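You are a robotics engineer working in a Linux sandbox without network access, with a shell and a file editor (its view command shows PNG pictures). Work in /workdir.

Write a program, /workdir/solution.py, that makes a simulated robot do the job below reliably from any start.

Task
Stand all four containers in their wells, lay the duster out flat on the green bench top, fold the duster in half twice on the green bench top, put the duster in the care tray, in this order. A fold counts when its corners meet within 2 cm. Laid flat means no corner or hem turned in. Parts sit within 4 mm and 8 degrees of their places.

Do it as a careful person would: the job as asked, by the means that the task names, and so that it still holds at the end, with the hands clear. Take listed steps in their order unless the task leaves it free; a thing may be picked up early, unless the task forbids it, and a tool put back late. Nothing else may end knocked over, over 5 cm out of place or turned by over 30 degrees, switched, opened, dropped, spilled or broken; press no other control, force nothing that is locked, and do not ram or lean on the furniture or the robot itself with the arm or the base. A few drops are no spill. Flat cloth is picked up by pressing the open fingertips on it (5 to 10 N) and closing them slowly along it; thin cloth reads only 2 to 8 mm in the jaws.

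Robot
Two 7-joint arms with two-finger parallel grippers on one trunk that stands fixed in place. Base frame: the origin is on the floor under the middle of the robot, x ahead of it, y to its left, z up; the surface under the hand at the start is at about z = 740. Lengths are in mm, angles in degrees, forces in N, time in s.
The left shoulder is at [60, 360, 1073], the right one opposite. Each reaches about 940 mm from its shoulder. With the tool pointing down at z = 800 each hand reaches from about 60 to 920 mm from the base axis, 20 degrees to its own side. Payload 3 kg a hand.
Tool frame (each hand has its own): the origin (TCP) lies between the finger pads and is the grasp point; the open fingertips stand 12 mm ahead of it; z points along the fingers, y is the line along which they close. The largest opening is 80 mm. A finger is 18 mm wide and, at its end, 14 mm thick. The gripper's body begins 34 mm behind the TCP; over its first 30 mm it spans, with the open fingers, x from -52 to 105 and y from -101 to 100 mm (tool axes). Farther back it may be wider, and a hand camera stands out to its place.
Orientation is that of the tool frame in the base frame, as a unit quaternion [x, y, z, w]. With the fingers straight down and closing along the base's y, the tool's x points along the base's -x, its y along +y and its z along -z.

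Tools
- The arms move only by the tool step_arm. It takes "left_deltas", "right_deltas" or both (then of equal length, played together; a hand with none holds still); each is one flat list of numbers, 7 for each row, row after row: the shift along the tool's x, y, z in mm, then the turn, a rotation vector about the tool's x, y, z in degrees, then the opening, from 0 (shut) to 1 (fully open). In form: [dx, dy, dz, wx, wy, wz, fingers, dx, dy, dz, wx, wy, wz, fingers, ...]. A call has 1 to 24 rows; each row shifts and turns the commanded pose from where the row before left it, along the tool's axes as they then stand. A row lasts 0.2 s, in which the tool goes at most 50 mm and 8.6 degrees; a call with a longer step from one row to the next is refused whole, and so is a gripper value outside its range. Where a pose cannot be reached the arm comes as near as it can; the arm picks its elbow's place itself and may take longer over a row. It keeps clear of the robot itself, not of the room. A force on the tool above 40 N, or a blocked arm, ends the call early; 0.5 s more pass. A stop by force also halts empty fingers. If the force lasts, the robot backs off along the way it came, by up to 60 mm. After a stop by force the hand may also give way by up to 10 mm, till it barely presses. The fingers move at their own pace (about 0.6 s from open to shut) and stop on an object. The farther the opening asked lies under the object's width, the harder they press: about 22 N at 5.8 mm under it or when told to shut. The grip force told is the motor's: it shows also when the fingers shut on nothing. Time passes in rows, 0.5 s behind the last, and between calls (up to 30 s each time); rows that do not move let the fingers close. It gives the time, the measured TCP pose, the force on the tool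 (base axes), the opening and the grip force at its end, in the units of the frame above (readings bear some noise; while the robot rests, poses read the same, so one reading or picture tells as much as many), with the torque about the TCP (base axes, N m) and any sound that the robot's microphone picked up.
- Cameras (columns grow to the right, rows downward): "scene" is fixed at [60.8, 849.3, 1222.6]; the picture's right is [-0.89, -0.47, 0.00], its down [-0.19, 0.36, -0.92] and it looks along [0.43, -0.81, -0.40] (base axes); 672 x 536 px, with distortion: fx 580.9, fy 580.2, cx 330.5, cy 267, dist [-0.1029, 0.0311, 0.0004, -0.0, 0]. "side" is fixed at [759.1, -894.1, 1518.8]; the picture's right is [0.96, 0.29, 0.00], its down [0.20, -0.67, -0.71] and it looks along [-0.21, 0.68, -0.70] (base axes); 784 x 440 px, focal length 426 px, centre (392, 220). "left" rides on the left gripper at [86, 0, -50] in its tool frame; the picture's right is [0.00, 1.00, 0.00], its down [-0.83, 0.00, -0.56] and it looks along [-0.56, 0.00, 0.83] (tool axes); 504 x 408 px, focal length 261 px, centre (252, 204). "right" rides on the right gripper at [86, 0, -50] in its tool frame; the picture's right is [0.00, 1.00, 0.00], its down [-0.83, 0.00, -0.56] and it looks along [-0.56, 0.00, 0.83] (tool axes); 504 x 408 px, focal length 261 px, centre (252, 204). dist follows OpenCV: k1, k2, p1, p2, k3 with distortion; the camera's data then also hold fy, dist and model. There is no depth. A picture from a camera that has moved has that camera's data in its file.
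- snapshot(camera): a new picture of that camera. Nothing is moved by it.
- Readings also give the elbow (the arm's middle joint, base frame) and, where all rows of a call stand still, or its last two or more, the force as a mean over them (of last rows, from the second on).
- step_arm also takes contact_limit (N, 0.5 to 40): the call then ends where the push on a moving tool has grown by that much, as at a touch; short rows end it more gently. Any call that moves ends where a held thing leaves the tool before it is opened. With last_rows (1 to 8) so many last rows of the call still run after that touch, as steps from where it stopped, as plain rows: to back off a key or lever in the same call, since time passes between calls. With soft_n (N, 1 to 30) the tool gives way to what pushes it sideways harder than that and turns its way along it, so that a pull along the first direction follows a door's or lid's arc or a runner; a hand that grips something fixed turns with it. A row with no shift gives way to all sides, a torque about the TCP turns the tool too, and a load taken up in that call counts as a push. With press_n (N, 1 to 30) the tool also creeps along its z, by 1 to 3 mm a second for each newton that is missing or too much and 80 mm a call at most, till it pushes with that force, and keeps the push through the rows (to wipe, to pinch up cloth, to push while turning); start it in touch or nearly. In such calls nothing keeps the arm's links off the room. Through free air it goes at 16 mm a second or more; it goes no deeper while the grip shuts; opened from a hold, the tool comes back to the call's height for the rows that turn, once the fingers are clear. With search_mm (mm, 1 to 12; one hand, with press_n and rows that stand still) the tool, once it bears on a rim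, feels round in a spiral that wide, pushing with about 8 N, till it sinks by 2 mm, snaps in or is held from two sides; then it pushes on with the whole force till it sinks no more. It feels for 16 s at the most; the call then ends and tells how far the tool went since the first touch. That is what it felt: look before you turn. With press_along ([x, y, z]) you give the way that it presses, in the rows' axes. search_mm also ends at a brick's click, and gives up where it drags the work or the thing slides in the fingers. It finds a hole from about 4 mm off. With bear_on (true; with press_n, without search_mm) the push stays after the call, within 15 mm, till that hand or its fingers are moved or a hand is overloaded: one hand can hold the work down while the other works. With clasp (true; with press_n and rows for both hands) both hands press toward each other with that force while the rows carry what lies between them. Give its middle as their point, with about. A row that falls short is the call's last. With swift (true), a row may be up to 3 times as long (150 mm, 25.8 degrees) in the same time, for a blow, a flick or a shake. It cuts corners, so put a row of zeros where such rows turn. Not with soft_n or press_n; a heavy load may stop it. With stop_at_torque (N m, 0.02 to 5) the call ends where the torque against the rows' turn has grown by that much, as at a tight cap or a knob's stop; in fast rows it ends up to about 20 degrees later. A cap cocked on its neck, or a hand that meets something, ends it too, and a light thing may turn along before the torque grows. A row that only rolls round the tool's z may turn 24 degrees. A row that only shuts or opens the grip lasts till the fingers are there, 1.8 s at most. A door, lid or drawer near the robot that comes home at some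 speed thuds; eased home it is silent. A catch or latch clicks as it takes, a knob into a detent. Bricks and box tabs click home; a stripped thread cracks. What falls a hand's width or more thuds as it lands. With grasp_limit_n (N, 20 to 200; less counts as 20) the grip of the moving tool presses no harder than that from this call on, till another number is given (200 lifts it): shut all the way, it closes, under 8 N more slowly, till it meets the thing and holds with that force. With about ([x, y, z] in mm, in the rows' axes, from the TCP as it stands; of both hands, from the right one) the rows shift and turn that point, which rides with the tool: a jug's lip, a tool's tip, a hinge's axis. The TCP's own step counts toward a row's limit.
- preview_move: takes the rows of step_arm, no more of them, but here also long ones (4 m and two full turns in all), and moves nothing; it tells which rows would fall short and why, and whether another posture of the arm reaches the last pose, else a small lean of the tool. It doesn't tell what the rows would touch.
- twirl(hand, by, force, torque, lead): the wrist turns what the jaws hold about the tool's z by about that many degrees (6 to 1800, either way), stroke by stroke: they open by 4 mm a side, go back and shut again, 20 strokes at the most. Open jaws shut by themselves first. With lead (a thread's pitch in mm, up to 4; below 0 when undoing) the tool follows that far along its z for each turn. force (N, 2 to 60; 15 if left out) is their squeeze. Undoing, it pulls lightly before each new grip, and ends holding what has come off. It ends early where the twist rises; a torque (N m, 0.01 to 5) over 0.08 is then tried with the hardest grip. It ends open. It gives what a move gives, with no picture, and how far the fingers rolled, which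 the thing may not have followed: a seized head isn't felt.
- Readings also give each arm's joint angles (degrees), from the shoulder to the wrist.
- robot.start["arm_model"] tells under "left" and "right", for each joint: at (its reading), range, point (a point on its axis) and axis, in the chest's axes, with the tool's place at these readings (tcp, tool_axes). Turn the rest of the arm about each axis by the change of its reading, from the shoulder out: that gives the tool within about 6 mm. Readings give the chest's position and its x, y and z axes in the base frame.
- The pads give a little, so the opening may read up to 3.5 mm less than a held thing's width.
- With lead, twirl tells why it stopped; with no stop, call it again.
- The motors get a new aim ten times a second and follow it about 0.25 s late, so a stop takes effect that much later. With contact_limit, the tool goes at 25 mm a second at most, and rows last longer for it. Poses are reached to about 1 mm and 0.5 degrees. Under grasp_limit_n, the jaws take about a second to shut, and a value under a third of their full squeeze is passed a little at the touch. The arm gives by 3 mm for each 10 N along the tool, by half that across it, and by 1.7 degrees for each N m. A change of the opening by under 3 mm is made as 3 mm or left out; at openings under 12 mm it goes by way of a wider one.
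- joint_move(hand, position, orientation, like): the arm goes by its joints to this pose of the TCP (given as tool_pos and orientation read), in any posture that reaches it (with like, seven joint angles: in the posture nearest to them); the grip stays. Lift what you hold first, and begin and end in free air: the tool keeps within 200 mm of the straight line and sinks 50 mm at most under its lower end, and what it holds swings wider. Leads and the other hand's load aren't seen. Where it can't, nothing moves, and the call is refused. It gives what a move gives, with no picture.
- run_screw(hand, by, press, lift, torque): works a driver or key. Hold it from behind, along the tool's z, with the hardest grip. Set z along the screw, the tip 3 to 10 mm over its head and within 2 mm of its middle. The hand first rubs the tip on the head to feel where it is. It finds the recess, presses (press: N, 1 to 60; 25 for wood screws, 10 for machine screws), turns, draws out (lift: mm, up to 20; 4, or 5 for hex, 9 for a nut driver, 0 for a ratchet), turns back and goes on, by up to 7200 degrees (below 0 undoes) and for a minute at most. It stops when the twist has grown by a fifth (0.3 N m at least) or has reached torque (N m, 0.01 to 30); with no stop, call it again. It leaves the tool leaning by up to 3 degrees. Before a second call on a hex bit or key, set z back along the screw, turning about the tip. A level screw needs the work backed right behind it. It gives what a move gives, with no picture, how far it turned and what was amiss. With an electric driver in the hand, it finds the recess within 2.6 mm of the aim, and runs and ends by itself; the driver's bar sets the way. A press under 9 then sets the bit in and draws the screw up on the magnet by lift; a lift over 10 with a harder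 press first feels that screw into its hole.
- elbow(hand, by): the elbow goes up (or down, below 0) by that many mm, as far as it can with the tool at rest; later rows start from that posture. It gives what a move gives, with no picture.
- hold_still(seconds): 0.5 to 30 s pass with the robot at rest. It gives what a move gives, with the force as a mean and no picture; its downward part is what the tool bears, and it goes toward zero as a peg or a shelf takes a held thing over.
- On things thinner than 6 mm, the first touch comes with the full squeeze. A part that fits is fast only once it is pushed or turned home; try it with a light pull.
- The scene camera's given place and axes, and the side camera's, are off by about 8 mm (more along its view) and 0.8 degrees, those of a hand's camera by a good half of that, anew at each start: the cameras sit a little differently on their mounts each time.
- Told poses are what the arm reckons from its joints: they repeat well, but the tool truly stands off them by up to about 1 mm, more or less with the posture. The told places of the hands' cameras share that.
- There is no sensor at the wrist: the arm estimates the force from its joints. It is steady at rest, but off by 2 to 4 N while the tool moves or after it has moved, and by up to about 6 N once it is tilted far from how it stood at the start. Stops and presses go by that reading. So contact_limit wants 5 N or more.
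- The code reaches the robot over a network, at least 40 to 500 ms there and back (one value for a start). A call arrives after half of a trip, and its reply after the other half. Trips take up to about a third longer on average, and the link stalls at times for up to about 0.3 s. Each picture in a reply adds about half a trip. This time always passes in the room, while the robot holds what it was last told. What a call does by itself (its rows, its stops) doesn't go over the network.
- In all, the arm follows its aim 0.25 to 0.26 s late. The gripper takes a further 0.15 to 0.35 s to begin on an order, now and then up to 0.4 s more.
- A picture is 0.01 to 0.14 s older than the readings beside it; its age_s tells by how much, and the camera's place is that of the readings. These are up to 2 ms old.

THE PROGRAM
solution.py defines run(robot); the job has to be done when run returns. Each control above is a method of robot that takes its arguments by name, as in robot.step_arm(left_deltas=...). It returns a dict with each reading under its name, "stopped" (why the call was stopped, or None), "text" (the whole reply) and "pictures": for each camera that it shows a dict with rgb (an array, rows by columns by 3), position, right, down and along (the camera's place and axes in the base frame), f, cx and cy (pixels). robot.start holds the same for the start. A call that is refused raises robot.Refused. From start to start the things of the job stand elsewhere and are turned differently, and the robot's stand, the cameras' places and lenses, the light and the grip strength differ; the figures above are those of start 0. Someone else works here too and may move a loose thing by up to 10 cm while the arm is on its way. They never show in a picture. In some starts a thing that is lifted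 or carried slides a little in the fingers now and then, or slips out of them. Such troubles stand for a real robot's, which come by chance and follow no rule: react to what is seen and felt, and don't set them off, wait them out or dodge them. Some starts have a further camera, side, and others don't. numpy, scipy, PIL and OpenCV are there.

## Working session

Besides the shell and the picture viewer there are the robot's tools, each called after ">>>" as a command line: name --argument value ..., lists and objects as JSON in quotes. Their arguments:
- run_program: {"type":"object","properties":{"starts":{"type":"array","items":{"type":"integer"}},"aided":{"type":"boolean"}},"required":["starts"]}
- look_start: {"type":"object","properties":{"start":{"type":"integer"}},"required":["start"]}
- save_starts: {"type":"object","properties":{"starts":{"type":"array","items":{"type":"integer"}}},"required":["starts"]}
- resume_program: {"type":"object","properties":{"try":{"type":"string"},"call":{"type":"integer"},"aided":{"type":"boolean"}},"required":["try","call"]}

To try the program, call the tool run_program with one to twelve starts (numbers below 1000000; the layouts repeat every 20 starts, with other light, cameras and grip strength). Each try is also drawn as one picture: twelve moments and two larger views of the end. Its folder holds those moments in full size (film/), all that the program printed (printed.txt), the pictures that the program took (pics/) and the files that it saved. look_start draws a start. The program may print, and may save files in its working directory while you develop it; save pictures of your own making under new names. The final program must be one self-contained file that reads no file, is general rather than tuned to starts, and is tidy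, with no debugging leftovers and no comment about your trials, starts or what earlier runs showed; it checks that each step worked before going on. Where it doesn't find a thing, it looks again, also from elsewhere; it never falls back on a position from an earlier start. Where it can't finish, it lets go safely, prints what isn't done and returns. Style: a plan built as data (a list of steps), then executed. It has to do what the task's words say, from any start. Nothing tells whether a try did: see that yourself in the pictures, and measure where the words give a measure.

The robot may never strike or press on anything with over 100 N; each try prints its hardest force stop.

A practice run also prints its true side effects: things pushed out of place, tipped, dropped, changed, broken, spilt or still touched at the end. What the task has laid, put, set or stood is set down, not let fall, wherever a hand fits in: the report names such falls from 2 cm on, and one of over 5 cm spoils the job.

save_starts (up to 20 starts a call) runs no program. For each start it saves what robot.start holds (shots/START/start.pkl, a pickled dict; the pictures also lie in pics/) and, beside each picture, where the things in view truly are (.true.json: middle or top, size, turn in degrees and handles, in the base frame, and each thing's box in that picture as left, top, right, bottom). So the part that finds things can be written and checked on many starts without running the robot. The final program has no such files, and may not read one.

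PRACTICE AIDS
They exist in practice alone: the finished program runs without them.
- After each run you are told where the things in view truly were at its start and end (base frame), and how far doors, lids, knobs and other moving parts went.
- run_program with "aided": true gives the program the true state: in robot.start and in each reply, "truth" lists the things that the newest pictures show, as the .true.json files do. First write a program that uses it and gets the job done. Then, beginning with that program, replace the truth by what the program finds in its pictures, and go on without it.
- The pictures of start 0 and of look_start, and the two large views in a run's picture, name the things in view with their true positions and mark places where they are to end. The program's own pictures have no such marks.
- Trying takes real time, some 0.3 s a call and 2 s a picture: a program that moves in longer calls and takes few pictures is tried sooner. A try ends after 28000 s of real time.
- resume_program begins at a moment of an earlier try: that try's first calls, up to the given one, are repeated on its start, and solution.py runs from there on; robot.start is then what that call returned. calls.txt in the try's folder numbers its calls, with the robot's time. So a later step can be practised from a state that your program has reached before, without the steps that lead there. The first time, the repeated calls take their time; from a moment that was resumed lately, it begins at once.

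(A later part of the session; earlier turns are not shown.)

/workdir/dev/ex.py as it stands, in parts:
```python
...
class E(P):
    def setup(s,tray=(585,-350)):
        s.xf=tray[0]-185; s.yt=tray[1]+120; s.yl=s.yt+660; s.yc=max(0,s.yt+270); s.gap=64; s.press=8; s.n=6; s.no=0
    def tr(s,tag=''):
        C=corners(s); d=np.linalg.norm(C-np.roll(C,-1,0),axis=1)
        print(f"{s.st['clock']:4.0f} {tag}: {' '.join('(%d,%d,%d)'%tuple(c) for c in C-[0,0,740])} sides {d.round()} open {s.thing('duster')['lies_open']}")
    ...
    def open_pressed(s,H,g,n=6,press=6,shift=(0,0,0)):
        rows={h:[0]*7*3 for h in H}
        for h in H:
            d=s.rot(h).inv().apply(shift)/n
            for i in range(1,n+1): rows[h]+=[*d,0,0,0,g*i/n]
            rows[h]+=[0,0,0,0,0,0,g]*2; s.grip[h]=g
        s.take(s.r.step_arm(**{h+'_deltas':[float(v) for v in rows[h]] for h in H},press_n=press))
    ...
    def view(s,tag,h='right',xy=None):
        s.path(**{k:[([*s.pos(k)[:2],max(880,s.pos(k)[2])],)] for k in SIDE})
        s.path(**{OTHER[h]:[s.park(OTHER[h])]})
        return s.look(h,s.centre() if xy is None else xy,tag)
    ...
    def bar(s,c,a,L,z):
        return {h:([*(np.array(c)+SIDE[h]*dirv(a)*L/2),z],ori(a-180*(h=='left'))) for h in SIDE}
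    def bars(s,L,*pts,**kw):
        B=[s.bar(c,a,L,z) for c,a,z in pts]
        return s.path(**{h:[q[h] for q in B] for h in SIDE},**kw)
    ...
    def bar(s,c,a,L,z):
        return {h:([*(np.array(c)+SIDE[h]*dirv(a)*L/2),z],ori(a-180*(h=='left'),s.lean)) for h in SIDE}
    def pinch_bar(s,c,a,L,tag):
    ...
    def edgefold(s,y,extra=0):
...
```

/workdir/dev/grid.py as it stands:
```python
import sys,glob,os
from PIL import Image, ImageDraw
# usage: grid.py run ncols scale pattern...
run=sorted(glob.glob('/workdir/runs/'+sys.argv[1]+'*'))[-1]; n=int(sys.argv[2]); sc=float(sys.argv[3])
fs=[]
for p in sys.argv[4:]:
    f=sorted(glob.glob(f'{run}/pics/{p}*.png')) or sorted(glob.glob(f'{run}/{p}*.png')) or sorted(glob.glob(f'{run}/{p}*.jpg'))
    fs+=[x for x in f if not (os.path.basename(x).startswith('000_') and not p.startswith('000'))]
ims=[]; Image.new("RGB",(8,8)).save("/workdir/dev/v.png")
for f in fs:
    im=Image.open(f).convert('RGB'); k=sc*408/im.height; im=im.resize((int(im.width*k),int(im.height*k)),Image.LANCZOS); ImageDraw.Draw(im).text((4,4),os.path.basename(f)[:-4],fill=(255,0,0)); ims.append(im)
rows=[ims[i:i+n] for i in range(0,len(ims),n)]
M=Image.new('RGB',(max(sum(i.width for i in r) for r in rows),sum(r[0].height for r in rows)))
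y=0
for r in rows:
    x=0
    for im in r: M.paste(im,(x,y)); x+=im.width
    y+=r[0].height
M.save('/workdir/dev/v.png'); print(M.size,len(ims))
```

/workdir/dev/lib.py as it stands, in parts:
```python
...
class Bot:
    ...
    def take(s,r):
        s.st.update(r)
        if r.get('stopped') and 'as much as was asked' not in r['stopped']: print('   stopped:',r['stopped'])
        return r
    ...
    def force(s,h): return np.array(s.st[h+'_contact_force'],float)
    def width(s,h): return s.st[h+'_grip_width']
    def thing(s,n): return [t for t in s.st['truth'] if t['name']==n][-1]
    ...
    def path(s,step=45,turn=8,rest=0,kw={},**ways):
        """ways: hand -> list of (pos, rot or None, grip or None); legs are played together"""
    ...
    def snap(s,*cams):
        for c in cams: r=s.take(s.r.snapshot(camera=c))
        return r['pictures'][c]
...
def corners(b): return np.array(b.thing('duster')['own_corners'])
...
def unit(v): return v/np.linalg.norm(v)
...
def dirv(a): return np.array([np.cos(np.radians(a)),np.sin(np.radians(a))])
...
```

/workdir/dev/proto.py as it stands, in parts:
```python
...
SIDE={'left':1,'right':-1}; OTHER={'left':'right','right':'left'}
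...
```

View /workdir/dev/v.png

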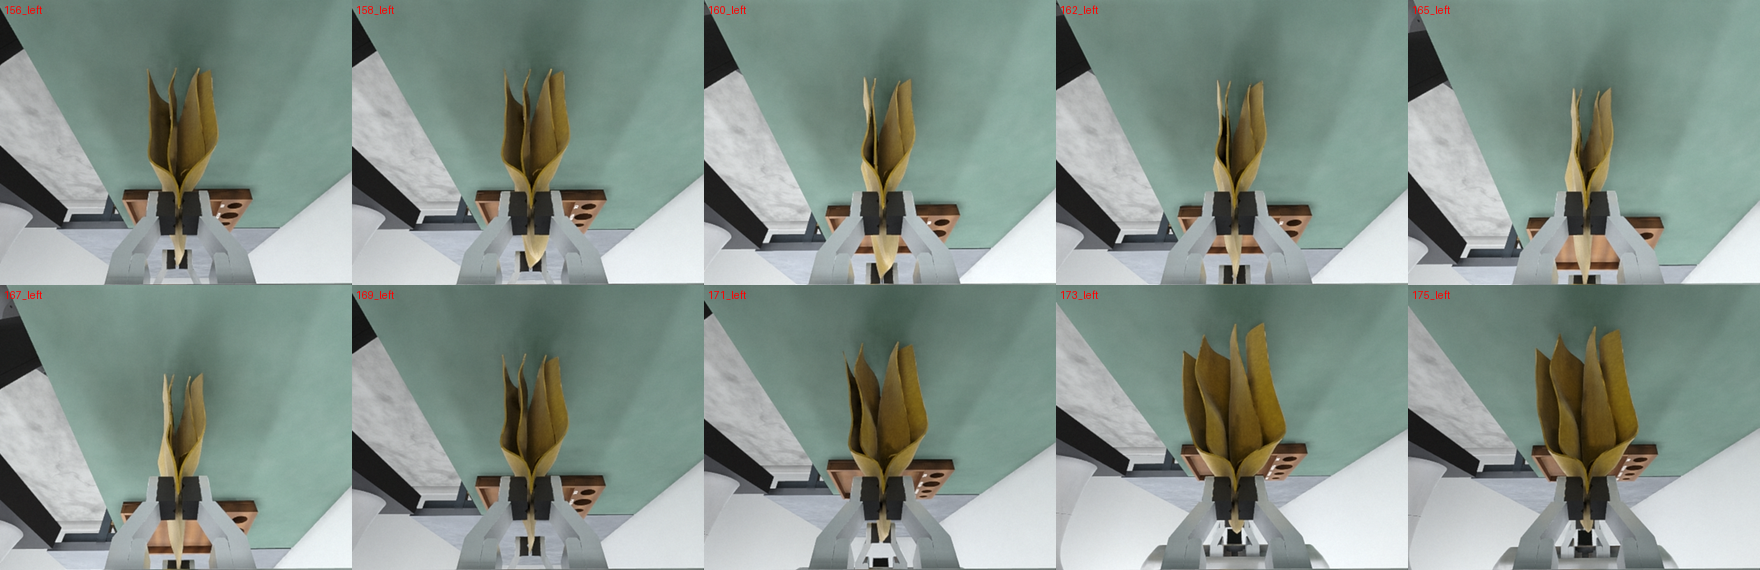

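```bash
cd /workdir; for s in 0 1 2 3 4 5 6 7 8 9 10 11; do echo -n "s$s: "; grep -E " (hang|hang2|laid|kite):" runs/011_start$s/printed.txt | sed -E 's/^ *([0-9]+) ([a-z0-9]+):.* w ([0-9.]+),([0-9.]+) .*/\2(\3,\4)/' | tr '\n' ' ' | sed -E 's/(79|80)\.[0-9]/-/g; s/hang2/H/g; s/hang/h/g; s/laid/L/g; s/kite/k/g'; echo; done; grep -B2 -A4 "left the tool" runs/011_start1/printed.txt | cut -c1-160
```

```text
s0: 
s1: h(-,2.4) k(-,2.4) H(4.5,2.4) L(4.6,2.4) H(2.6,3.5) L(2.6,3.8) H(2.6,5.1) L(2.6,5.1) H(2.7,3.4) L(2.7,3.4) h(-,12.8) k(-,4.3) h(-,4.8) k(-,4.8) h(2.6,-) k(2.6,-) k(2.6,-) H(2.6,2.4) L(2.6,2.4) H(3.4,3.4) L(3.4,3.4) 
s2: h(-,3.6) k(-,3.6) h(2.6,-) k(2.6,-) H(2.6,2.4) L(2.6,2.4) H(3.6,2.6) L(3.6,2.6) H(4.8,2.7) L(4.8,2.7) H(4.1,2.4) L(4.1,2.4) 
s3: 
s4: h(-,4.0) k(-,4.0) h(2.4,-) k(2.4,-) H(2.4,2.4) L(2.4,2.4) H(3.2,2.4) L(3.2,2.4) H(3.2,2.4) L(3.2,2.4) H(4.0,2.4) L(4.0,2.4) h(6.4,-) k(6.4,-) h(-,2.0) k(-,2.0) k(-,2.0) k(-,2.0) 
s5: h(-,2.0) k(-,2.0) h(6.4,-) k(6.4,-) H(6.4,0.0) h(4.9,-) k(4.6,-) k(4.6,-) k(4.6,-) 
s6: h(-,4.0) k(-,4.0) h(5.0,-) k(5.0,-) k(5.0,-) k(5.0,-) h(7.9,-) k(7.9,-) h(-,3.6) k(-,3.6) k(-,3.6) H(3.6,3.6) L(3.6,3.6) 
s7: h(-,2.6) k(-,2.6) h(2.9,-) k(2.9,-) H(2.9,1.9) L(3.2,1.9) H(4.2,2.2) L(3.8,2.2) H(4.5,2.6) L(4.5,2.6) H(3.8,2.9) L(3.8,2.9) h(3.2,-) k(3.2,-) h(-,2.6) k(-,2.6) k(-,2.6) H(2.6,2.6) L(2.6,2.6) H(2.6,3.5) L(2.6,3.5) H(2.6,3.8) L(2.6,3.8) H(2.6,6.1) L(2.6,6.1) 
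s8: 
s9: h(-,12.5) k(-,12.5) h(3.9,-) k(3.9,-) k(3.9,-) k(3.9,-) h(3.1,-) k(3.1,-) k(3.1,-) k(3.1,-) h(3.9,-) k(3.9,-) k(3.9,-) k(3.9,-) h(3.1,-) k(3.1,-) h(-,2.3) k(-,2.3) h(2.7,-) k(2.7,-) 
s10: 
s11: 
  213 S4_1: (758,-20,2) (775,93,2) (513,61,1) (529,-155,14) top 38 open 0.58 w 80.0,80.0 Fy 0.3,1.3 rt 504
   sides [266.1 114.3 263.9 217. ]
   stopped: stopped in row 10 (left hand): the held thing left the tool; the commanded pose is now the measured one
   pinch hem2 left [556.6  52.2] err [ 0.5 -0.1] z,F,T [754.2  10.3  -0.1] w 9.4 2.7
   pinch hem2 right [ 567.2 -141.9] err [-0.2 -0.1] z,F,T [753.4   9.5   0.4] w 9.8 3.4
  240 hang2: (787,-65,33) (830,132,30) (826,110,262) (824,-115,294) top 309 open 0.14 w 2.7,3.4 Fy 0.5,2.7 rt 548
   at [ 819.9   96.  1034.6] [ 820.7  -94.7 1033.8]
```

```bash
cd /workdir; cat >> dev/ex.py <<'E'
    def turn(s,c0,a0,c1,a1,L=220):
        s.grip={h:.9 for h in SIDE}
        s.bars(L,(c0,a0,850),(c0,a0,759),step=35,rest=1)
        n=20; B=[s.bar(c0,a0,L,759)]*4+[s.bar(np.array(c0)+(np.array(c1)-c0)*k/n,a0+(a1-a0)*k/n,L,759) for k in range(1,n+1)]
        rows={h:s.rows(h,[(np.array(q[h][0]),q[h][1],.9) for q in B]) for h in SIDE}
        s.take(s.r.step_arm(**{h+'_deltas':[float(v) for r in rows[h] for v in r] for h in SIDE},press_n=5))
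        s.snap('left'); s.tr('turned'); print(s.pos('left'),s.pos('right'))
        s.bars(L,(c1,a1,830),step=30)
        s.bars(300,(c1,(a1+90)/2,900))
E
cat > solution.py <<'E'
import sys; sys.path.insert(0,'/workdir/dev')
from ex import *
def run(robot):
    b=E(robot); b.setup(); b.snap('right'); H=['left','right']
    C=corners(b)[:,:2]; l=(C[1]+C[2])/2; r=(C[0]+C[3])/2; t=unit(l-r)
    b.pinch_bar((l+r)/2,ang(t),np.linalg.norm(l-r)-26,'f1')
    b.edgefold(20); b.view('f1')
    C=corners(b)[:,:2]; l=(C[1]+C[2])/2; r=(C[0]+C[3])/2; t=unit(l-r); n=np.array([t[1],-t[0]]); m=(l+r)/2
    b.turn(m+n*79,ang(t),(b.xf+168,0),0); b.view('t')
    C=corners(b)[:,:2]; l=(C[1]+C[2])/2; r=(C[0]+C[3])/2; t=unit(l-r); n=np.array([t[1],-t[0]]); m=(l+r)/2
    b.go('right',[500,-200,950],ori(45))
    b.pinch_bar(m+n*79,ang(-n),134,'f2')
    b.edgefold(0)
    b.bars(300,((b.xf+200,0),90,900))
    b.view('f2')
E
```

```text
(no output)
```

>>> resume_program --try "015_start4" --call 92 --aided true

```text
start 4: the program ran to its end; ended at 339 s after 38 calls; force stops 0; side effects: none; picture: runs/022_start4/film.png
truly, at the start (base frame, mm): light oil bottle middle [764.0, 28.0, 790.0], turned -125.0 degrees; metal polish pot middle [679.0, 311.0, 766.0], turned -30.0 degrees; grease tub middle [585.0, 169.0, 770.0], turned 25.0 degrees; wax stick middle [575.0, 347.0, 771.0], turned -132.0 degrees; duster middle [690.0, -43.0, 760.0], its own corners [[676.0, -68.0, 741.0], [673.0, 66.0, 742.0], [662.0, -48.0, 817.0], [657.0, -173.0, 741.0]], 23% lying open; green bench top top [660.0, -35.0, 740.0], turned 90.0 degrees; care tray top [554.0, -350.0, 748.0], turned 90.0 degrees; care tray middle [585.0, -350.0, 754.0], turned -90.0 degrees
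truly, at the end (base frame, mm): light oil bottle middle [430.0, 403.0, 790.0], turned -126.0 degrees; metal polish pot middle [597.0, 406.0, 766.0], turned -30.0 degrees; grease tub middle [523.0, 404.0, 770.0], turned 26.0 degrees; wax stick middle [481.0, 405.0, 771.0], turned -134.0 degrees; duster middle [537.0, -16.0, 750.0], its own corners [[440.0, -23.0, 744.0], [498.0, 0.0, 742.0], [473.0, 69.0, 741.0], [466.0, 69.0, 744.0]], 26% lying open; green bench top top [660.0, -35.0, 740.0], turned 90.0 degrees; care tray top [554.0, -350.0, 748.0], turned 90.0 degrees
truly, parts that move: light switch rocker turns from -7 (shut) to 7 (open) degrees: 7 at the start, 7 to 7 on the way, 7 at the end
  pinch f1 [(array([573.2, 186.4, 754. ]), 2.4), (array([582.7, -93.8, 753.8]), 2.4)]
 261 hang: (368,-140,-36) (363,177,-38) (349,176,-36) (354,-141,-36) sides [317.  14. 317.  14.] open 0.08
 265 laid: (471,-139,1) (472,179,1) (469,177,5) (470,-141,5) sides [318.   5. 318.   5.] open 0.47
 276 f1: (471,-138,1) (471,179,1) (469,177,6) (470,-140,4) sides [317.   6. 317.   4.] open 0.52
   stopped: stopped in row 18 (right hand): the arm was blocked; the commanded pose is now the measured one
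 286 turned: (389,-24,1) (642,169,1) (639,169,3) (387,-24,4) sides [318.   4. 317.   4.] open 0.53
[651.7  76.1 754.9] [474.1 -60.1 755. ]
   stopped: stopped in row 2 (left hand): the arm was blocked (arm near the other arm); the commanded pose is now the measured one
 297 t: (390,-24,1) (642,168,1) (639,168,4) (388,-24,4) sides [317.   4. 316.   4.] open 0.53
  pinch f2 [(array([522.5,  62. , 755.1]), 2.8), (array([604.5, -43.2, 754.2]), 3.2)]
 321 hang: (397,9,1) (444,-8,1) (382,64,-28) (340,74,-36) sides [50. 99. 44. 94.] open 0.14
 325 laid: (445,-25,7) (498,-1,1) (474,66,1) (467,65,5) sides [58. 71.  8. 93.] open 0.25
 338 f2: (440,-23,4) (498,0,2) (473,69,1) (466,69,4) sides [62. 73.  8. 96.] open 0.26
```

```bash
cd /workdir; python3 dev/grid.py 022_start4 5 .7 13 14 15 16 17 18 d0; grep snapshot runs/022_start4/calls.txt | tail -7
```

```text
(1760, 855) 11
100 265.1 s snapshot
106 276.8 s snapshot
109 286.1 s snapshot
115 297.5 s snapshot
121 321.5 s snapshot
123 325.8 s snapshot
130 338.6 s snapshot
```

View /workdir/dev/v.png

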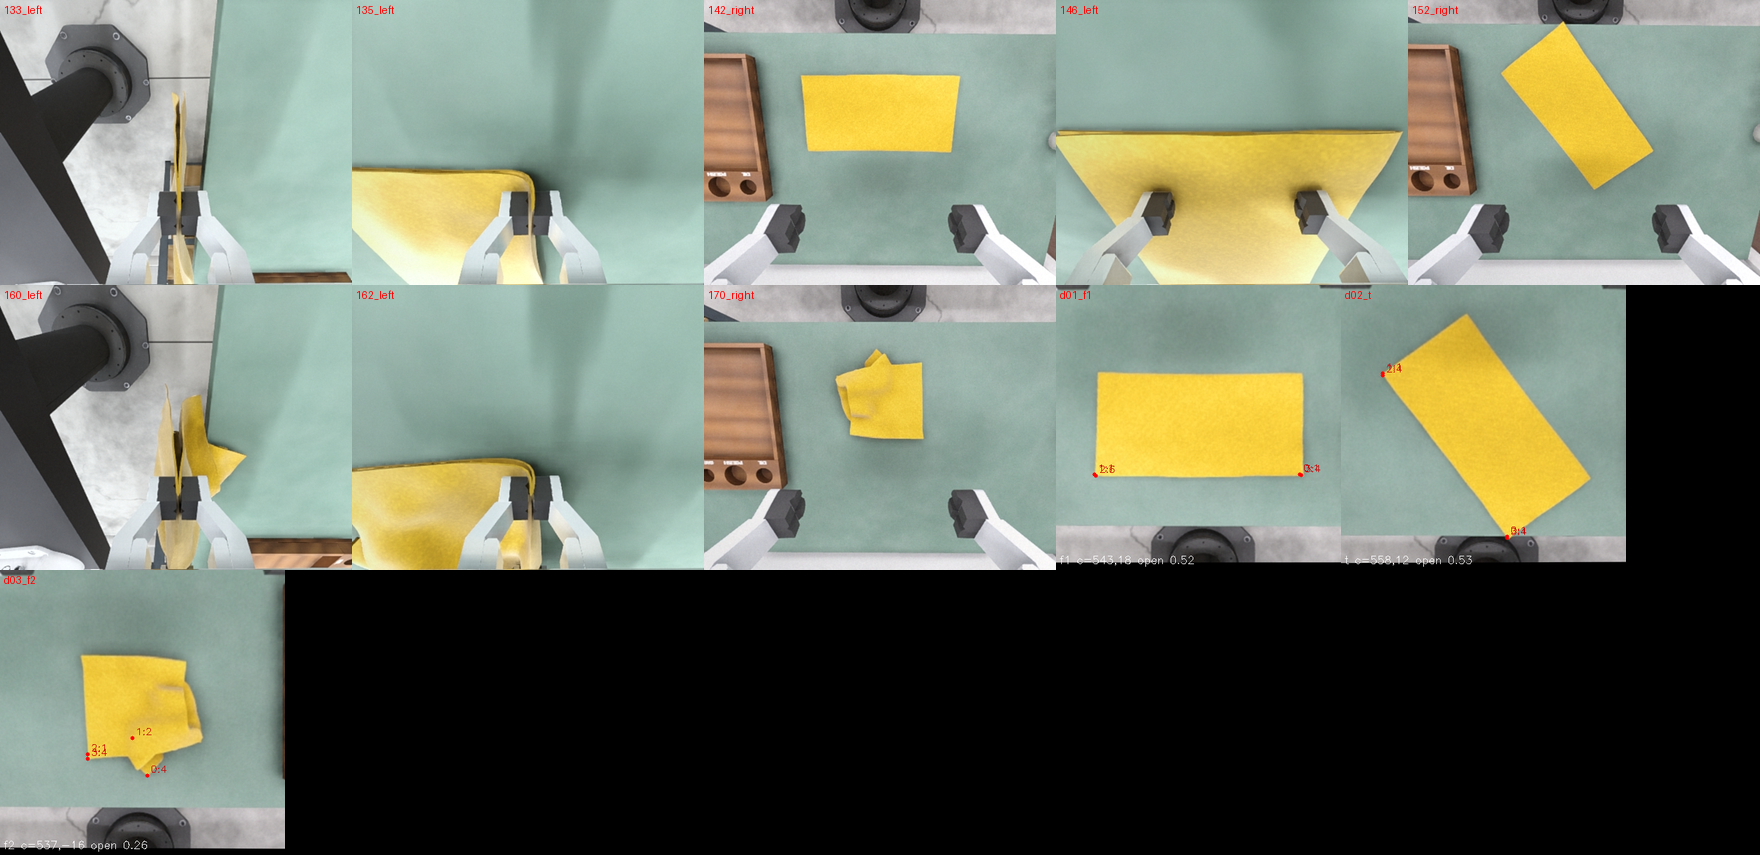

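```bash
cd /workdir; cat > solution.py <<'E'
import sys; sys.path.insert(0,'/workdir/dev')
from ex import *
def run(robot):
    b=E(robot); b.setup(); b.snap('right'); H=['left','right']
    b.go('right',[500,-200,950],ori(45))
    first=True
    for press,gap,n,inset,lean in((8,64,6,12,0),(14,64,6,12,0),(14,78,6,12,0),(5,78,12,12,0),(8,64,2,12,0),(8,64,6,12,8),(8,64,6,22,0),(20,64,6,12,0),(8,64,6,12,0)):
        C=corners(b)[:,:2]; l=(C[1]+C[2])/2; r=(C[0]+C[3])/2; t=unit(l-r); nn=np.array([t[1],-t[0]]); m=(l+r)/2
        a=ang(-nn); L=134; c=m+nn*(inset+L/2); g=gap/80; b.grip={h:g for h in H}; b.lean=lean
        if first: b.bars(300,(c,a,880)); first=False
        b.bars(L,(c,a,790),(c,a,760),step=30,rest=1)
        rows=[0,0,0,0,0,0,g]*7
        for i in range(1,n+1): rows+=[0,0,0,0,0,0,g*(1-i/n)]
        rows+=[0]*7*2
        b.take(robot.step_arm(left_deltas=rows,right_deltas=rows,press_n=press)); b.grip={h:0 for h in H}
        b.bars(L,(c,a,795),step=20,rest=1); p=b.snap('left'); b.tr(f'{press} {gap} {n} {inset} {lean} w {b.width("left")} {b.width("right")}')
        b.bars(L,(c,a,758),step=20)
        b.open_pressed(H,g,press=press); b.bars(L,(c,a,785),step=20); b.snap('left')
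E
```

```text
(no output)
```

>>> resume_program --try "022_start4" --call 115 --aided true

```text
start 4: the program ran to its end; ended at 503 s after 75 calls; force stops 4, the hardest at 40 N; side effects: none; picture: runs/023_start4/film.png
truly, at the start (base frame, mm): light oil bottle middle [764.0, 28.0, 790.0], turned -125.0 degrees; metal polish pot middle [679.0, 311.0, 766.0], turned -30.0 degrees; grease tub middle [585.0, 169.0, 770.0], turned 25.0 degrees; wax stick middle [575.0, 347.0, 771.0], turned -132.0 degrees; duster middle [690.0, -43.0, 760.0], its own corners [[676.0, -68.0, 741.0], [673.0, 66.0, 742.0], [662.0, -48.0, 817.0], [657.0, -173.0, 741.0]], 23% lying open; green bench top top [660.0, -35.0, 740.0], turned 90.0 degrees; care tray top [554.0, -350.0, 748.0], turned 90.0 degrees; care tray middle [585.0, -350.0, 754.0], turned -90.0 degrees
truly, at the end (base frame, mm): light oil bottle middle [430.0, 403.0, 790.0], turned -126.0 degrees; metal polish pot middle [597.0, 406.0, 766.0], turned -30.0 degrees; grease tub middle [523.0, 404.0, 770.0], turned 26.0 degrees; wax stick middle [481.0, 405.0, 771.0], turned -134.0 degrees; duster middle [555.0, 18.0, 749.0], its own corners [[430.0, -21.0, 741.0], [549.0, 148.0, 742.0], [549.0, 150.0, 744.0], [430.0, -25.0, 745.0]], 38% lying open; green bench top top [660.0, -35.0, 740.0], turned 90.0 degrees; care tray top [554.0, -350.0, 748.0], turned 90.0 degrees; care tray middle [585.0, -350.0, 754.0], turned -90.0 degrees
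truly, parts that move: light switch rocker turns from -7 (shut) to 7 (open) degrees: 7 at the start, 7 to 7 on the way, 7 at the end
 320 8 64 6 12 0 w 2.8 2.8: (411,-18,1) (634,149,2) (618,147,7) (416,-8,4) sides [279.  17. 255.  12.] open 0.44
   stopped: stopped in row 12 (left hand): the held thing left the tool; the commanded pose is now the measured one
 346 14 64 6 12 0 w 3.6 4.0: (413,-2,1) (617,152,2) (611,151,4) (415,-1,5) sides [256.   6. 248.   5.] open 0.42
   stopped: stopped in row 11 (left hand): the held thing left the tool; the commanded pose is now the measured one
 368 14 78 6 12 0 w 2.4 3.6: (418,-41,1) (579,142,2) (590,148,7) (418,-43,4) sides [244.  13. 257.   4.] open 0.41
   stopped: stopped in row 2 (left hand): the arm was blocked (arm near the other arm); the commanded pose is now the measured one
 393 5 78 12 12 0 w 6.8 2.4: (452,-12,1) (582,112,2) (584,113,7) (453,-15,5) sides [180.   5. 183.   5.] open 0.26
 415 8 64 2 12 0 w 4.0 0.0: (442,-23,1) (583,137,2) (581,136,7) (443,-26,5) sides [213.   5. 213.   5.] open 0.33
   stopped: stopped in row 11 (right hand): the force on the tool passed its limit at 40 N (the readings are from after the stop); the commanded pose is now the measured one
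 435 8 64 6 12 8 w 3.6 0.0: (428,-19,1) (571,149,2) (572,149,7) (429,-17,5) sides [221.   5. 219.   5.] open 0.37
   stopped: stopped in row 9 (right hand): the force on the tool passed its limit at 40 N (the readings are from after the stop); the commanded pose is now the measured one
   stopped: stopped in row 8 (right hand): the force on the tool passed its limit at 40 N (the readings are from after the stop); the commanded pose is now the measured one
 451 8 64 6 22 0 w 3.2 0.0: (425,-24,1) (565,150,1) (563,150,7) (426,-22,5) sides [223.   6. 220.   5.] open 0.37
   stopped: stopped in row 5 (right hand): the force on the tool passed its limit at 40 N (the readings are from after the stop); the commanded pose is now the measured one
 472 20 64 6 12 0 w 4.8 3.2: (439,-5,1) (546,126,2) (548,129,5) (439,-6,5) sides [169.   5. 174.   4.] open 0.3
   stopped: stopped in row 2 (left hand): the arm was blocked (arm near the other arm); the commanded pose is now the measured one
 493 8 64 6 12 0 w 4.4 2.4: (429,-20,1) (549,147,2) (550,149,4) (429,-23,5) sides [206.   3. 210.   5.] open 0.37
   stopped: stopped in row 2 (left hand): the arm was blocked (arm near the other arm); the commanded pose is now the measured one
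```

```bash
cd /workdir; python3 dev/grid.py 023_start4 6 .6 15 16 17 18 19 2
```

```text
(1812, 976) 20
```

View /workdir/dev/v.png

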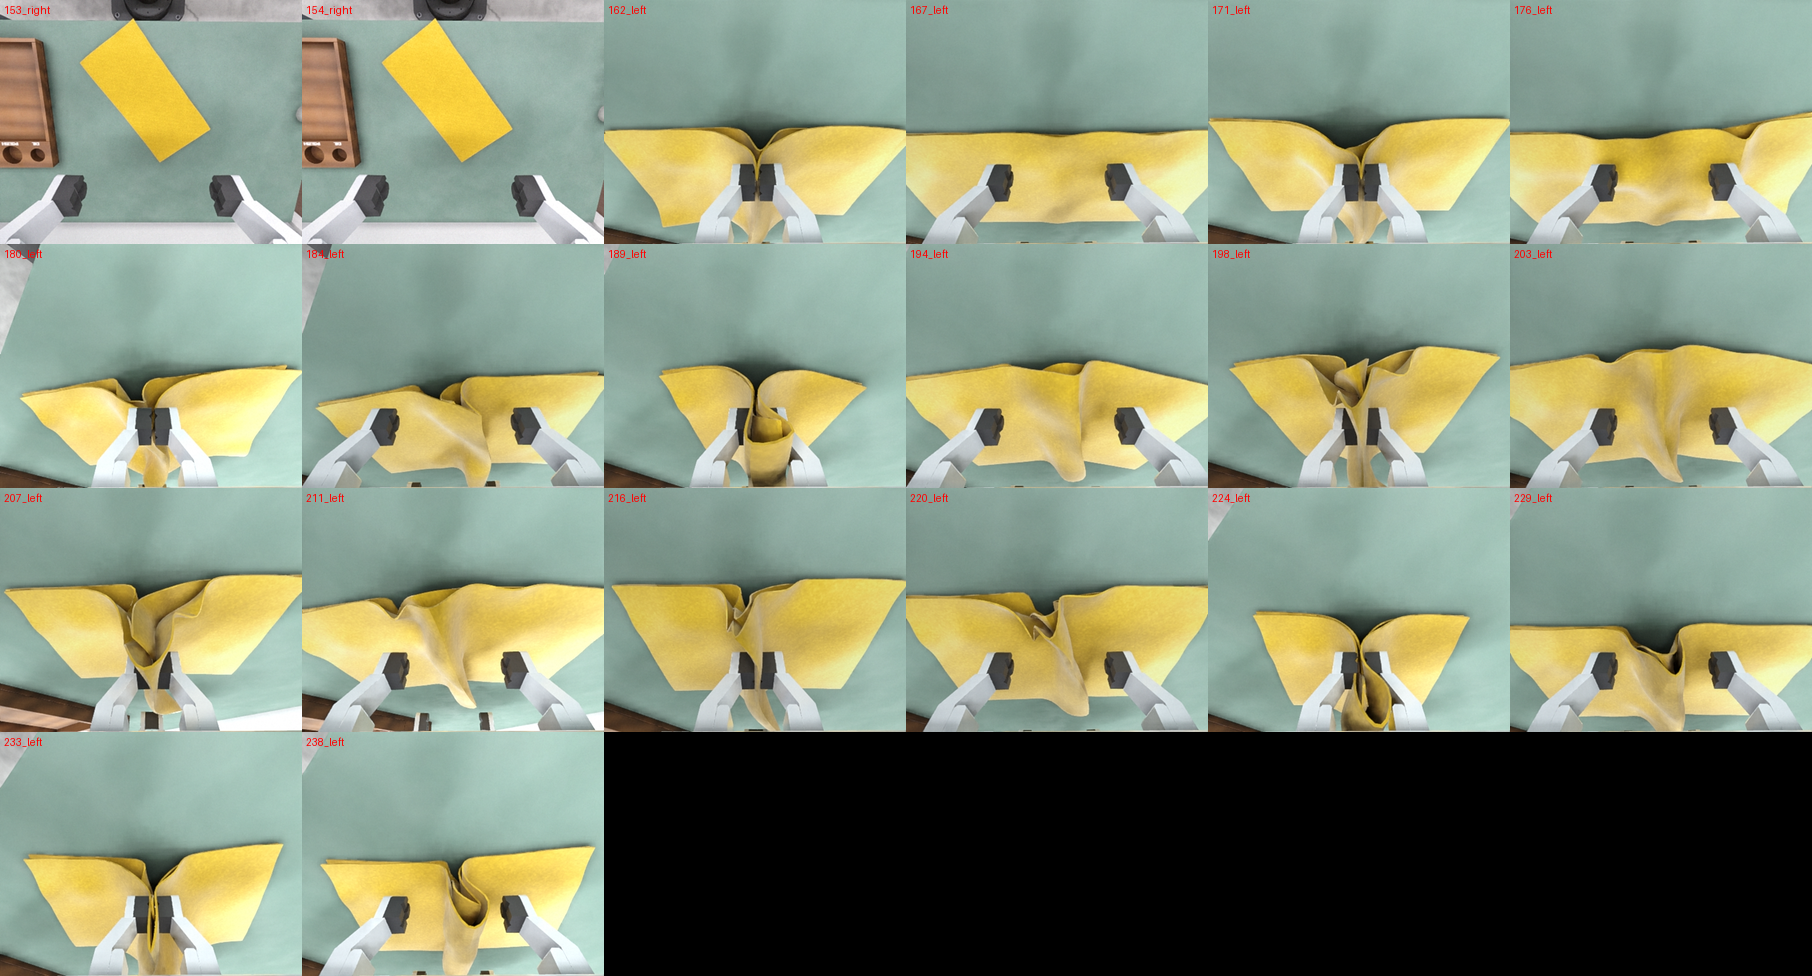

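```bash
cd /workdir; cat >> dev/ex.py <<'E'
def layer_test(robot,variants):
    b=E(robot); b.setup(); b.snap('right'); h='right'
    def gath():
        C=corners(b); d=np.linalg.norm(C-np.roll(C,-1,0),axis=1); return d[[0,2]]
    for k,(press,gap,n,inset,lean) in enumerate(variants):
        C=corners(b)[:,:2]; t=unit(C[2]-C[3]); nn=np.array([t[1],-t[0]]); g=gap/80
        q=[C[3]+t*62,C[2]-t*62,(C[2]+C[3])/2][k]+nn*inset; g0=gath()
        b.go(h,[*q,820],ori(ang(nn),lean),g); b.go(h,[*q,760+lean/5],step=30,rest=1)
        rows=[0,0,0,0,0,0,g]*7
        for i in range(1,n+1): rows+=[0,0,0,0,0,0,g*(1-i/n)]
        rows+=[0]*7*2
        for a in range(0,len(rows),168): b.take(robot.step_arm(right_deltas=rows[a:a+168],press_n=press))
        b.grip[h]=0; b.snap(h)
        print(variants[k],'gather bottom,top',g0-gath(),'w',b.width(h))
        b.go(h,b.pos(h)+[0,0,4]); b.go(h,g=.25,rest=1); b.go(h,b.pos(h)+[0,0,60]); b.snap(h)
E
cat > solution.py <<'E'
import sys; sys.path.insert(0,'/workdir/dev')
from ex import *
def run(robot): layer_test(robot,[(8,64,6,12,0),(16,64,6,12,0),(4,64,6,12,0)])
E
```

```text
(no output)
```

>>> resume_program --try "022_start4" --call 106 --aided true

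```text
start 4: the program ran to its end; ended at 324 s after 25 calls; force stops 0; side effects: none; picture: runs/024_start4/film.png
truly, at the start (base frame, mm): light oil bottle middle [764.0, 28.0, 790.0], turned -125.0 degrees; metal polish pot middle [679.0, 311.0, 766.0], turned -30.0 degrees; grease tub middle [585.0, 169.0, 770.0], turned 25.0 degrees; wax stick middle [575.0, 347.0, 771.0], turned -132.0 degrees; duster middle [690.0, -43.0, 760.0], its own corners [[676.0, -68.0, 741.0], [673.0, 66.0, 742.0], [662.0, -48.0, 817.0], [657.0, -173.0, 741.0]], 23% lying open; green bench top top [660.0, -35.0, 740.0], turned 90.0 degrees; care tray top [554.0, -350.0, 748.0], turned 90.0 degrees; care tray middle [585.0, -350.0, 754.0], turned -90.0 degrees
truly, at the end (base frame, mm): light oil bottle middle [430.0, 403.0, 790.0], turned -126.0 degrees; metal polish pot middle [597.0, 406.0, 766.0], turned -30.0 degrees; grease tub middle [523.0, 404.0, 770.0], turned 26.0 degrees; wax stick middle [481.0, 405.0, 771.0], turned -134.0 degrees; duster middle [529.0, 18.0, 742.0], its own corners [[456.0, -127.0, 741.0], [449.0, 160.0, 742.0], [446.0, 157.0, 747.0], [452.0, -122.0, 745.0]], 50% lying open; green bench top top [660.0, -35.0, 740.0], turned 90.0 degrees; care tray top [554.0, -350.0, 748.0], turned 90.0 degrees; care tray middle [585.0, -350.0, 754.0], turned -90.0 degrees
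truly, parts that move: light switch rocker turns from -7 (shut) to 7 (open) degrees: 7 at the start, 7 to 7 on the way, 7 at the end
(8, 64, 6, 12, 0) gather bottom,top [47.6 48.5] w 2.8
(16, 64, 6, 12, 0) gather bottom,top [29.4 27.3] w 4.0
(4, 64, 6, 12, 0) gather bottom,top [26.1 28. ] w 2.4
```

```bash
cd /workdir; python3 dev/grid.py 024_start4 4 .8 14 15 16 17
```

```text
(1612, 652) 8
```

View /workdir/dev/v.png

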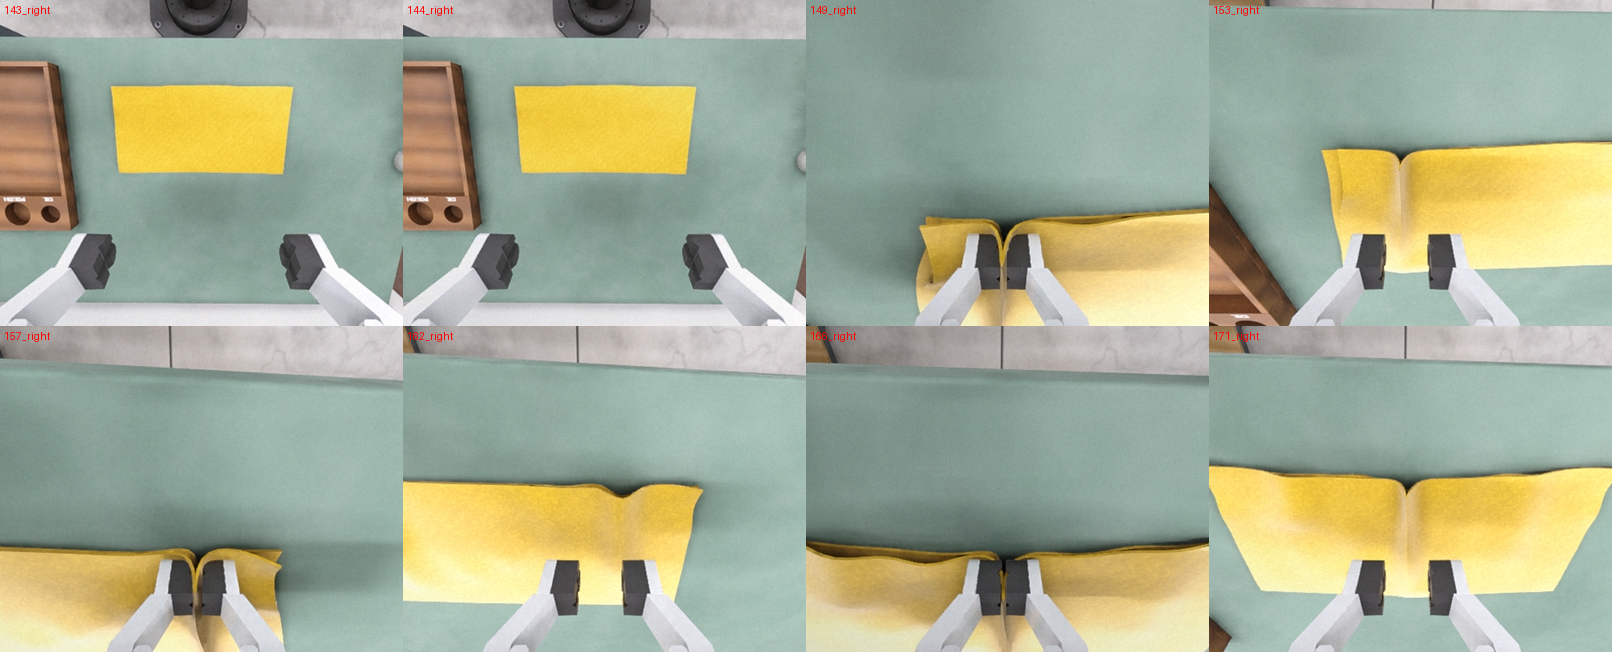

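```bash
cd /workdir; cat >> dev/ex.py <<'E'
def bar(s,c,a,L,z):
    ln=s.lean if isinstance(s.lean,dict) else {h:s.lean for h in SIDE}
    return {h:([*(np.array(c)+SIDE[h]*dirv(a)*L/2),z],ori(a-180*(h=='left'),ln[h])) for h in SIDE}
E.bar=bar
E
cat > solution.py <<'E'
import sys; sys.path.insert(0,'/workdir/dev')
from ex import *
def run(robot):
    b=E(robot); b.setup(); b.snap('right'); H=['left','right']
    C=corners(b)[:,:2]; l=(C[1]+C[2])/2; r=(C[0]+C[3])/2; t=unit(l-r); n=np.array([t[1],-t[0]]); m=(l+r)/2
    b.turn(m+n*79,ang(t),(b.xf+160,10),15,276); b.view('t')
    C=corners(b)[:,:2]; l=(C[1]+C[2])/2; r=(C[0]+C[3])/2; t=unit(l-r); n=np.array([t[1],-t[0]]); m=(l+r)/2
    b.go('right',[500,-200,950],ori(45)); b.gap=74; b.press=13; b.lean={'left':0,'right':5}
    b.pinch_bar(m+n*80,ang(-n),136,'f2'); b.snap('left'); b.tr('pinched')
    b.edgefold(0)
    b.bars(300,((b.xf+200,0),90,900))
    b.view('f2')
E
```

```text
(no output)
```

>>> resume_program --try "022_start4" --call 106 --aided true

```text
start 4: the program ran to its end; ended at 343 s after 26 calls; force stops 0; side effects: none; picture: runs/025_start4/film.png
truly, at the start (base frame, mm): light oil bottle middle [764.0, 28.0, 790.0], turned -125.0 degrees; metal polish pot middle [679.0, 311.0, 766.0], turned -30.0 degrees; grease tub middle [585.0, 169.0, 770.0], turned 25.0 degrees; wax stick middle [575.0, 347.0, 771.0], turned -132.0 degrees; duster middle [690.0, -43.0, 760.0], its own corners [[676.0, -68.0, 741.0], [673.0, 66.0, 742.0], [662.0, -48.0, 817.0], [657.0, -173.0, 741.0]], 23% lying open; green bench top top [660.0, -35.0, 740.0], turned 90.0 degrees; care tray top [554.0, -350.0, 748.0], turned 90.0 degrees; care tray middle [585.0, -350.0, 754.0], turned -90.0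 degrees
truly, at the end (base frame, mm): light oil bottle middle [430.0, 403.0, 790.0], turned -126.0 degrees; metal polish pot middle [597.0, 406.0, 766.0], turned -30.0 degrees; grease tub middle [523.0, 404.0, 770.0], turned 26.0 degrees; wax stick middle [481.0, 405.0, 771.0], turned -134.0 degrees; duster middle [551.0, 18.0, 745.0], its own corners [[471.0, 90.0, 742.0], [473.0, 91.0, 741.0], [503.0, 108.0, 741.0], [471.0, 83.0, 747.0]], 27% lying open; green bench top top [660.0, -35.0, 740.0], turned 90.0 degrees; care tray top [554.0, -350.0, 748.0], turned 90.0 degrees; light switch rocker middle [933.0, 250.0, 1193.0], turned to 7.0 degrees (shut -7.0, open 7.0)
truly, parts that move: light switch rocker turns from -7 (shut) to 7 (open) degrees: 7 at the start, 7 to 7 on the way, 7 at the end
 288 turned: (388,45,1) (694,126,1) (691,128,6) (386,47,5) sides [317.   6. 316.   5.] open 0.52
[693.   45.  755.1] [427.5 -25.7 755.4]
 298 t: (388,45,1) (694,126,1) (691,128,6) (386,46,4) sides [317.   6. 316.   4.] open 0.52
  pinch f2 [(array([545.3,  71.9, 755.5]), 4.4), (array([579.9, -54.9, 754.3]), 2.8)]
 320 pinched: (412,43,1) (671,116,2) (654,118,8) (410,41,5) sides [269.  18. 256.   5.] open 0.42
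 325 hang: (343,85,-41) (344,84,-41) (376,95,-18) (327,73,-36) sides [ 1. 41. 57. 21.] open 0.09
 329 laid: (473,91,2) (475,92,1) (505,108,1) (474,83,7) sides [ 2. 34. 40.  9.] open 0.25
 342 f2: (471,90,2) (473,91,1) (503,108,1) (471,83,7) sides [ 2. 34. 41.  9.] open 0.27
```

```bash
cd /workdir; python3 dev/grid.py 025_start4 4 .8 146 147 148 149 15 16 17 d0; tail -1 runs/025_start4/calls.txt
```

```text
(1612, 652) 8
132 342.5 s snapshot
```

View /workdir/dev/v.png

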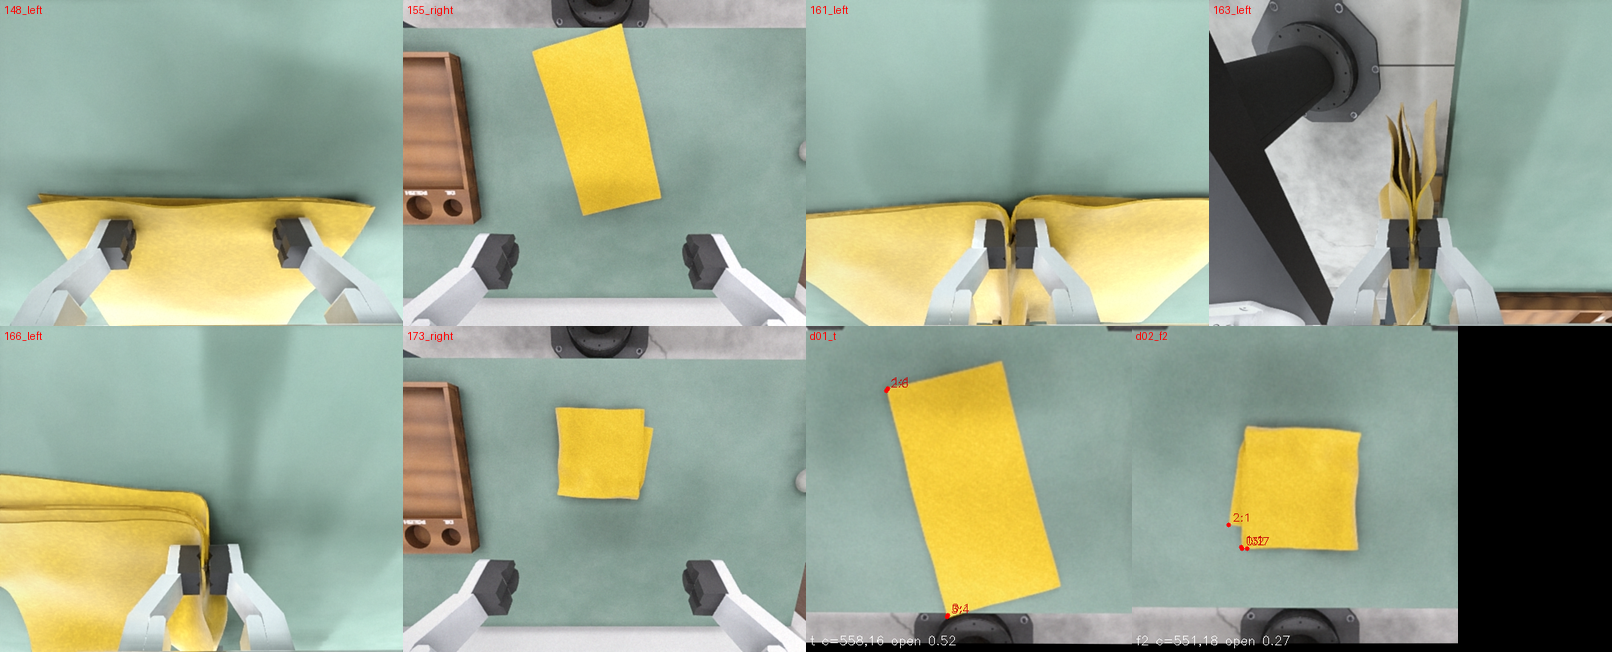

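```bash
cd /workdir; grep snapshot runs/025_start4/calls.txt | tail -6 | tr '\n' ';'; cat > solution.py <<'E'
import sys; sys.path.insert(0,'/workdir/dev')
from ex import *
def run(robot):
    b=E(robot); b.setup(); b.snap('right'); H=['left','right']
    C=corners(b)[:,:2]; l=(C[1]+C[2])/2; r=(C[0]+C[3])/2; t=unit(l-r); n=np.array([t[1],-t[0]]); m=(l+r)/2
    b.go('right',[500,-200,950],ori(45)); b.lean={'left':0,'right':5}
    c=m+n*80; a=ang(-n); L=136; g=74/80; b.grip={h:g for h in H}
    b.bars(300,(c,a,880)); b.bars(L,(c,a,800),(c,a,760),step=30,rest=1)
    for gap in(74,74,68,62,56,50,42,32,20,0):
        rows=[0,0,0,0,0,0,gap/80]*4
        b.take(robot.step_arm(left_deltas=rows,right_deltas=rows,press_n=10)); b.snap('left')
        D=corners(b)[:,:2]-C; print(gap,b.width('left'),b.width('right'),'along',D@t,'across',D@n,'top',b.thing('duster')['top_z'],'hand',(b.pos('left')[:2]-c)@t,b.pos('left')[2],b.force('left')[2])
E
```

```text
110 287.9 s snapshot;116 298.8 s snapshot;121 320.3 s snapshot;123 325.5 s snapshot;125 329.6 s snapshot;132 342.5 s snapshot;
```

>>> resume_program --try "025_start4" --call 116 --aided true

```text
start 4: the program ran to its end; ended at 339 s after 24 calls; force stops 0; side effects: ca cloth is still touched; picture: runs/026_start4/film.png
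truly, at the start (base frame, mm): light oil bottle middle [764.0, 28.0, 790.0], turned -125.0 degrees; metal polish pot middle [679.0, 311.0, 766.0], turned -30.0 degrees; grease tub middle [585.0, 169.0, 770.0], turned 25.0 degrees; wax stick middle [575.0, 347.0, 771.0], turned -132.0 degrees; duster middle [690.0, -43.0, 760.0], its own corners [[676.0, -68.0, 741.0], [673.0, 66.0, 742.0], [662.0, -48.0, 817.0], [657.0, -173.0, 741.0]], 23% lying open; green bench top top [660.0, -35.0, 740.0], turned 90.0 degrees; care tray top [554.0, -350.0, 748.0], turned 90.0 degrees; care tray middle [585.0, -350.0, 754.0], turned -90.0 degrees
truly, at the end (base frame, mm): light oil bottle middle [430.0, 403.0, 790.0], turned -126.0 degrees; metal polish pot middle [597.0, 406.0, 766.0], turned -30.0 degrees; grease tub middle [523.0, 404.0, 770.0], turned 26.0 degrees; wax stick middle [481.0, 405.0, 771.0], turned -134.0 degrees; duster middle [557.0, 17.0, 743.0], its own corners [[413.0, 53.0, 741.0], [670.0, 120.0, 742.0], [656.0, 123.0, 744.0], [411.0, 52.0, 745.0]], 43% lying open; green bench top top [660.0, -35.0, 740.0], turned 90.0 degrees; care tray top [554.0, -350.0, 748.0], turned 90.0 degrees; care tray middle [585.0, -350.0, 754.0], turned -90.0 degrees
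truly, parts that move: light switch rocker turns from -7 (shut) to 7 (open) degrees: 7 at the start, 7 to 7 on the way, 7 at the end
74 74.0 74.0 along [0. 0. 0. 0.] across [0. 0. 0. 0.] top 747.0 hand 1.6444523971564933 755.1 10.6
74 74.0 74.0 along [0. 0. 0. 0.] across [0. 0. 0. 0.] top 747.0 hand 1.715297158568776 755.0 10.7
68 68.0 68.0 along [ 3.4 -2.6 -2.9  3.2] across [-1.2 -1.7 -0.8 -0.2] top 752.0 hand 1.882762788782182 755.1 9.7
62 61.6 61.6 along [ 7.3 -5.8 -5.8  7. ] across [-0.1 -1.5 -1.5  0.8] top 757.0 hand 1.7410732659576147 755.1 10.2
56 56.0 55.6 along [ 9.5 -9.  -8.   9.2] across [-0.6 -1.4 -1.1  0.4] top 759.0 hand 1.6444523971564933 755.1 9.5
50 49.2 49.6 along [ 12.6 -12.8 -12.1  12.4] across [-0.8 -2.4 -1.2  0.2] top 762.0 hand 1.3738823373878535 755.1 10.2
42 40.4 41.6 along [ 16.7 -16.  -16.2  16.7] across [-0.7 -2.2 -1.2 -0.7] top 763.0 hand 1.7861419199810624 755.1 10.4
32 30.4 31.6 along [ 22.1 -22.  -21.1  21.8] across [-1.4 -2.8 -2.5 -0.4] top 761.0 hand 1.8054344666156732 755.0 11.8
   stopped: stopped in row 1 (left hand): the held thing left the tool; the commanded pose is now the measured one
20 18.4 19.2 along [ 24.1 -25.2 -27.8  23.8] across [-5.  -2.6 -4.3 -4. ] top 764.0 hand 1.5155718602123107 755.6 3.4
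0 4.4 3.2 along [ 26.2 -24.7 -35.1  25.7] across [-1.3 -0.4 -4.2  0.6] top 767.0 hand 1.992192643463578 754.9 10.1
```

```bash
cd /workdir; python3 dev/grid.py 026_start4 4 .8 163 164 165 166 167 168 169 17 18
```

```text
(1612, 978) 10
```

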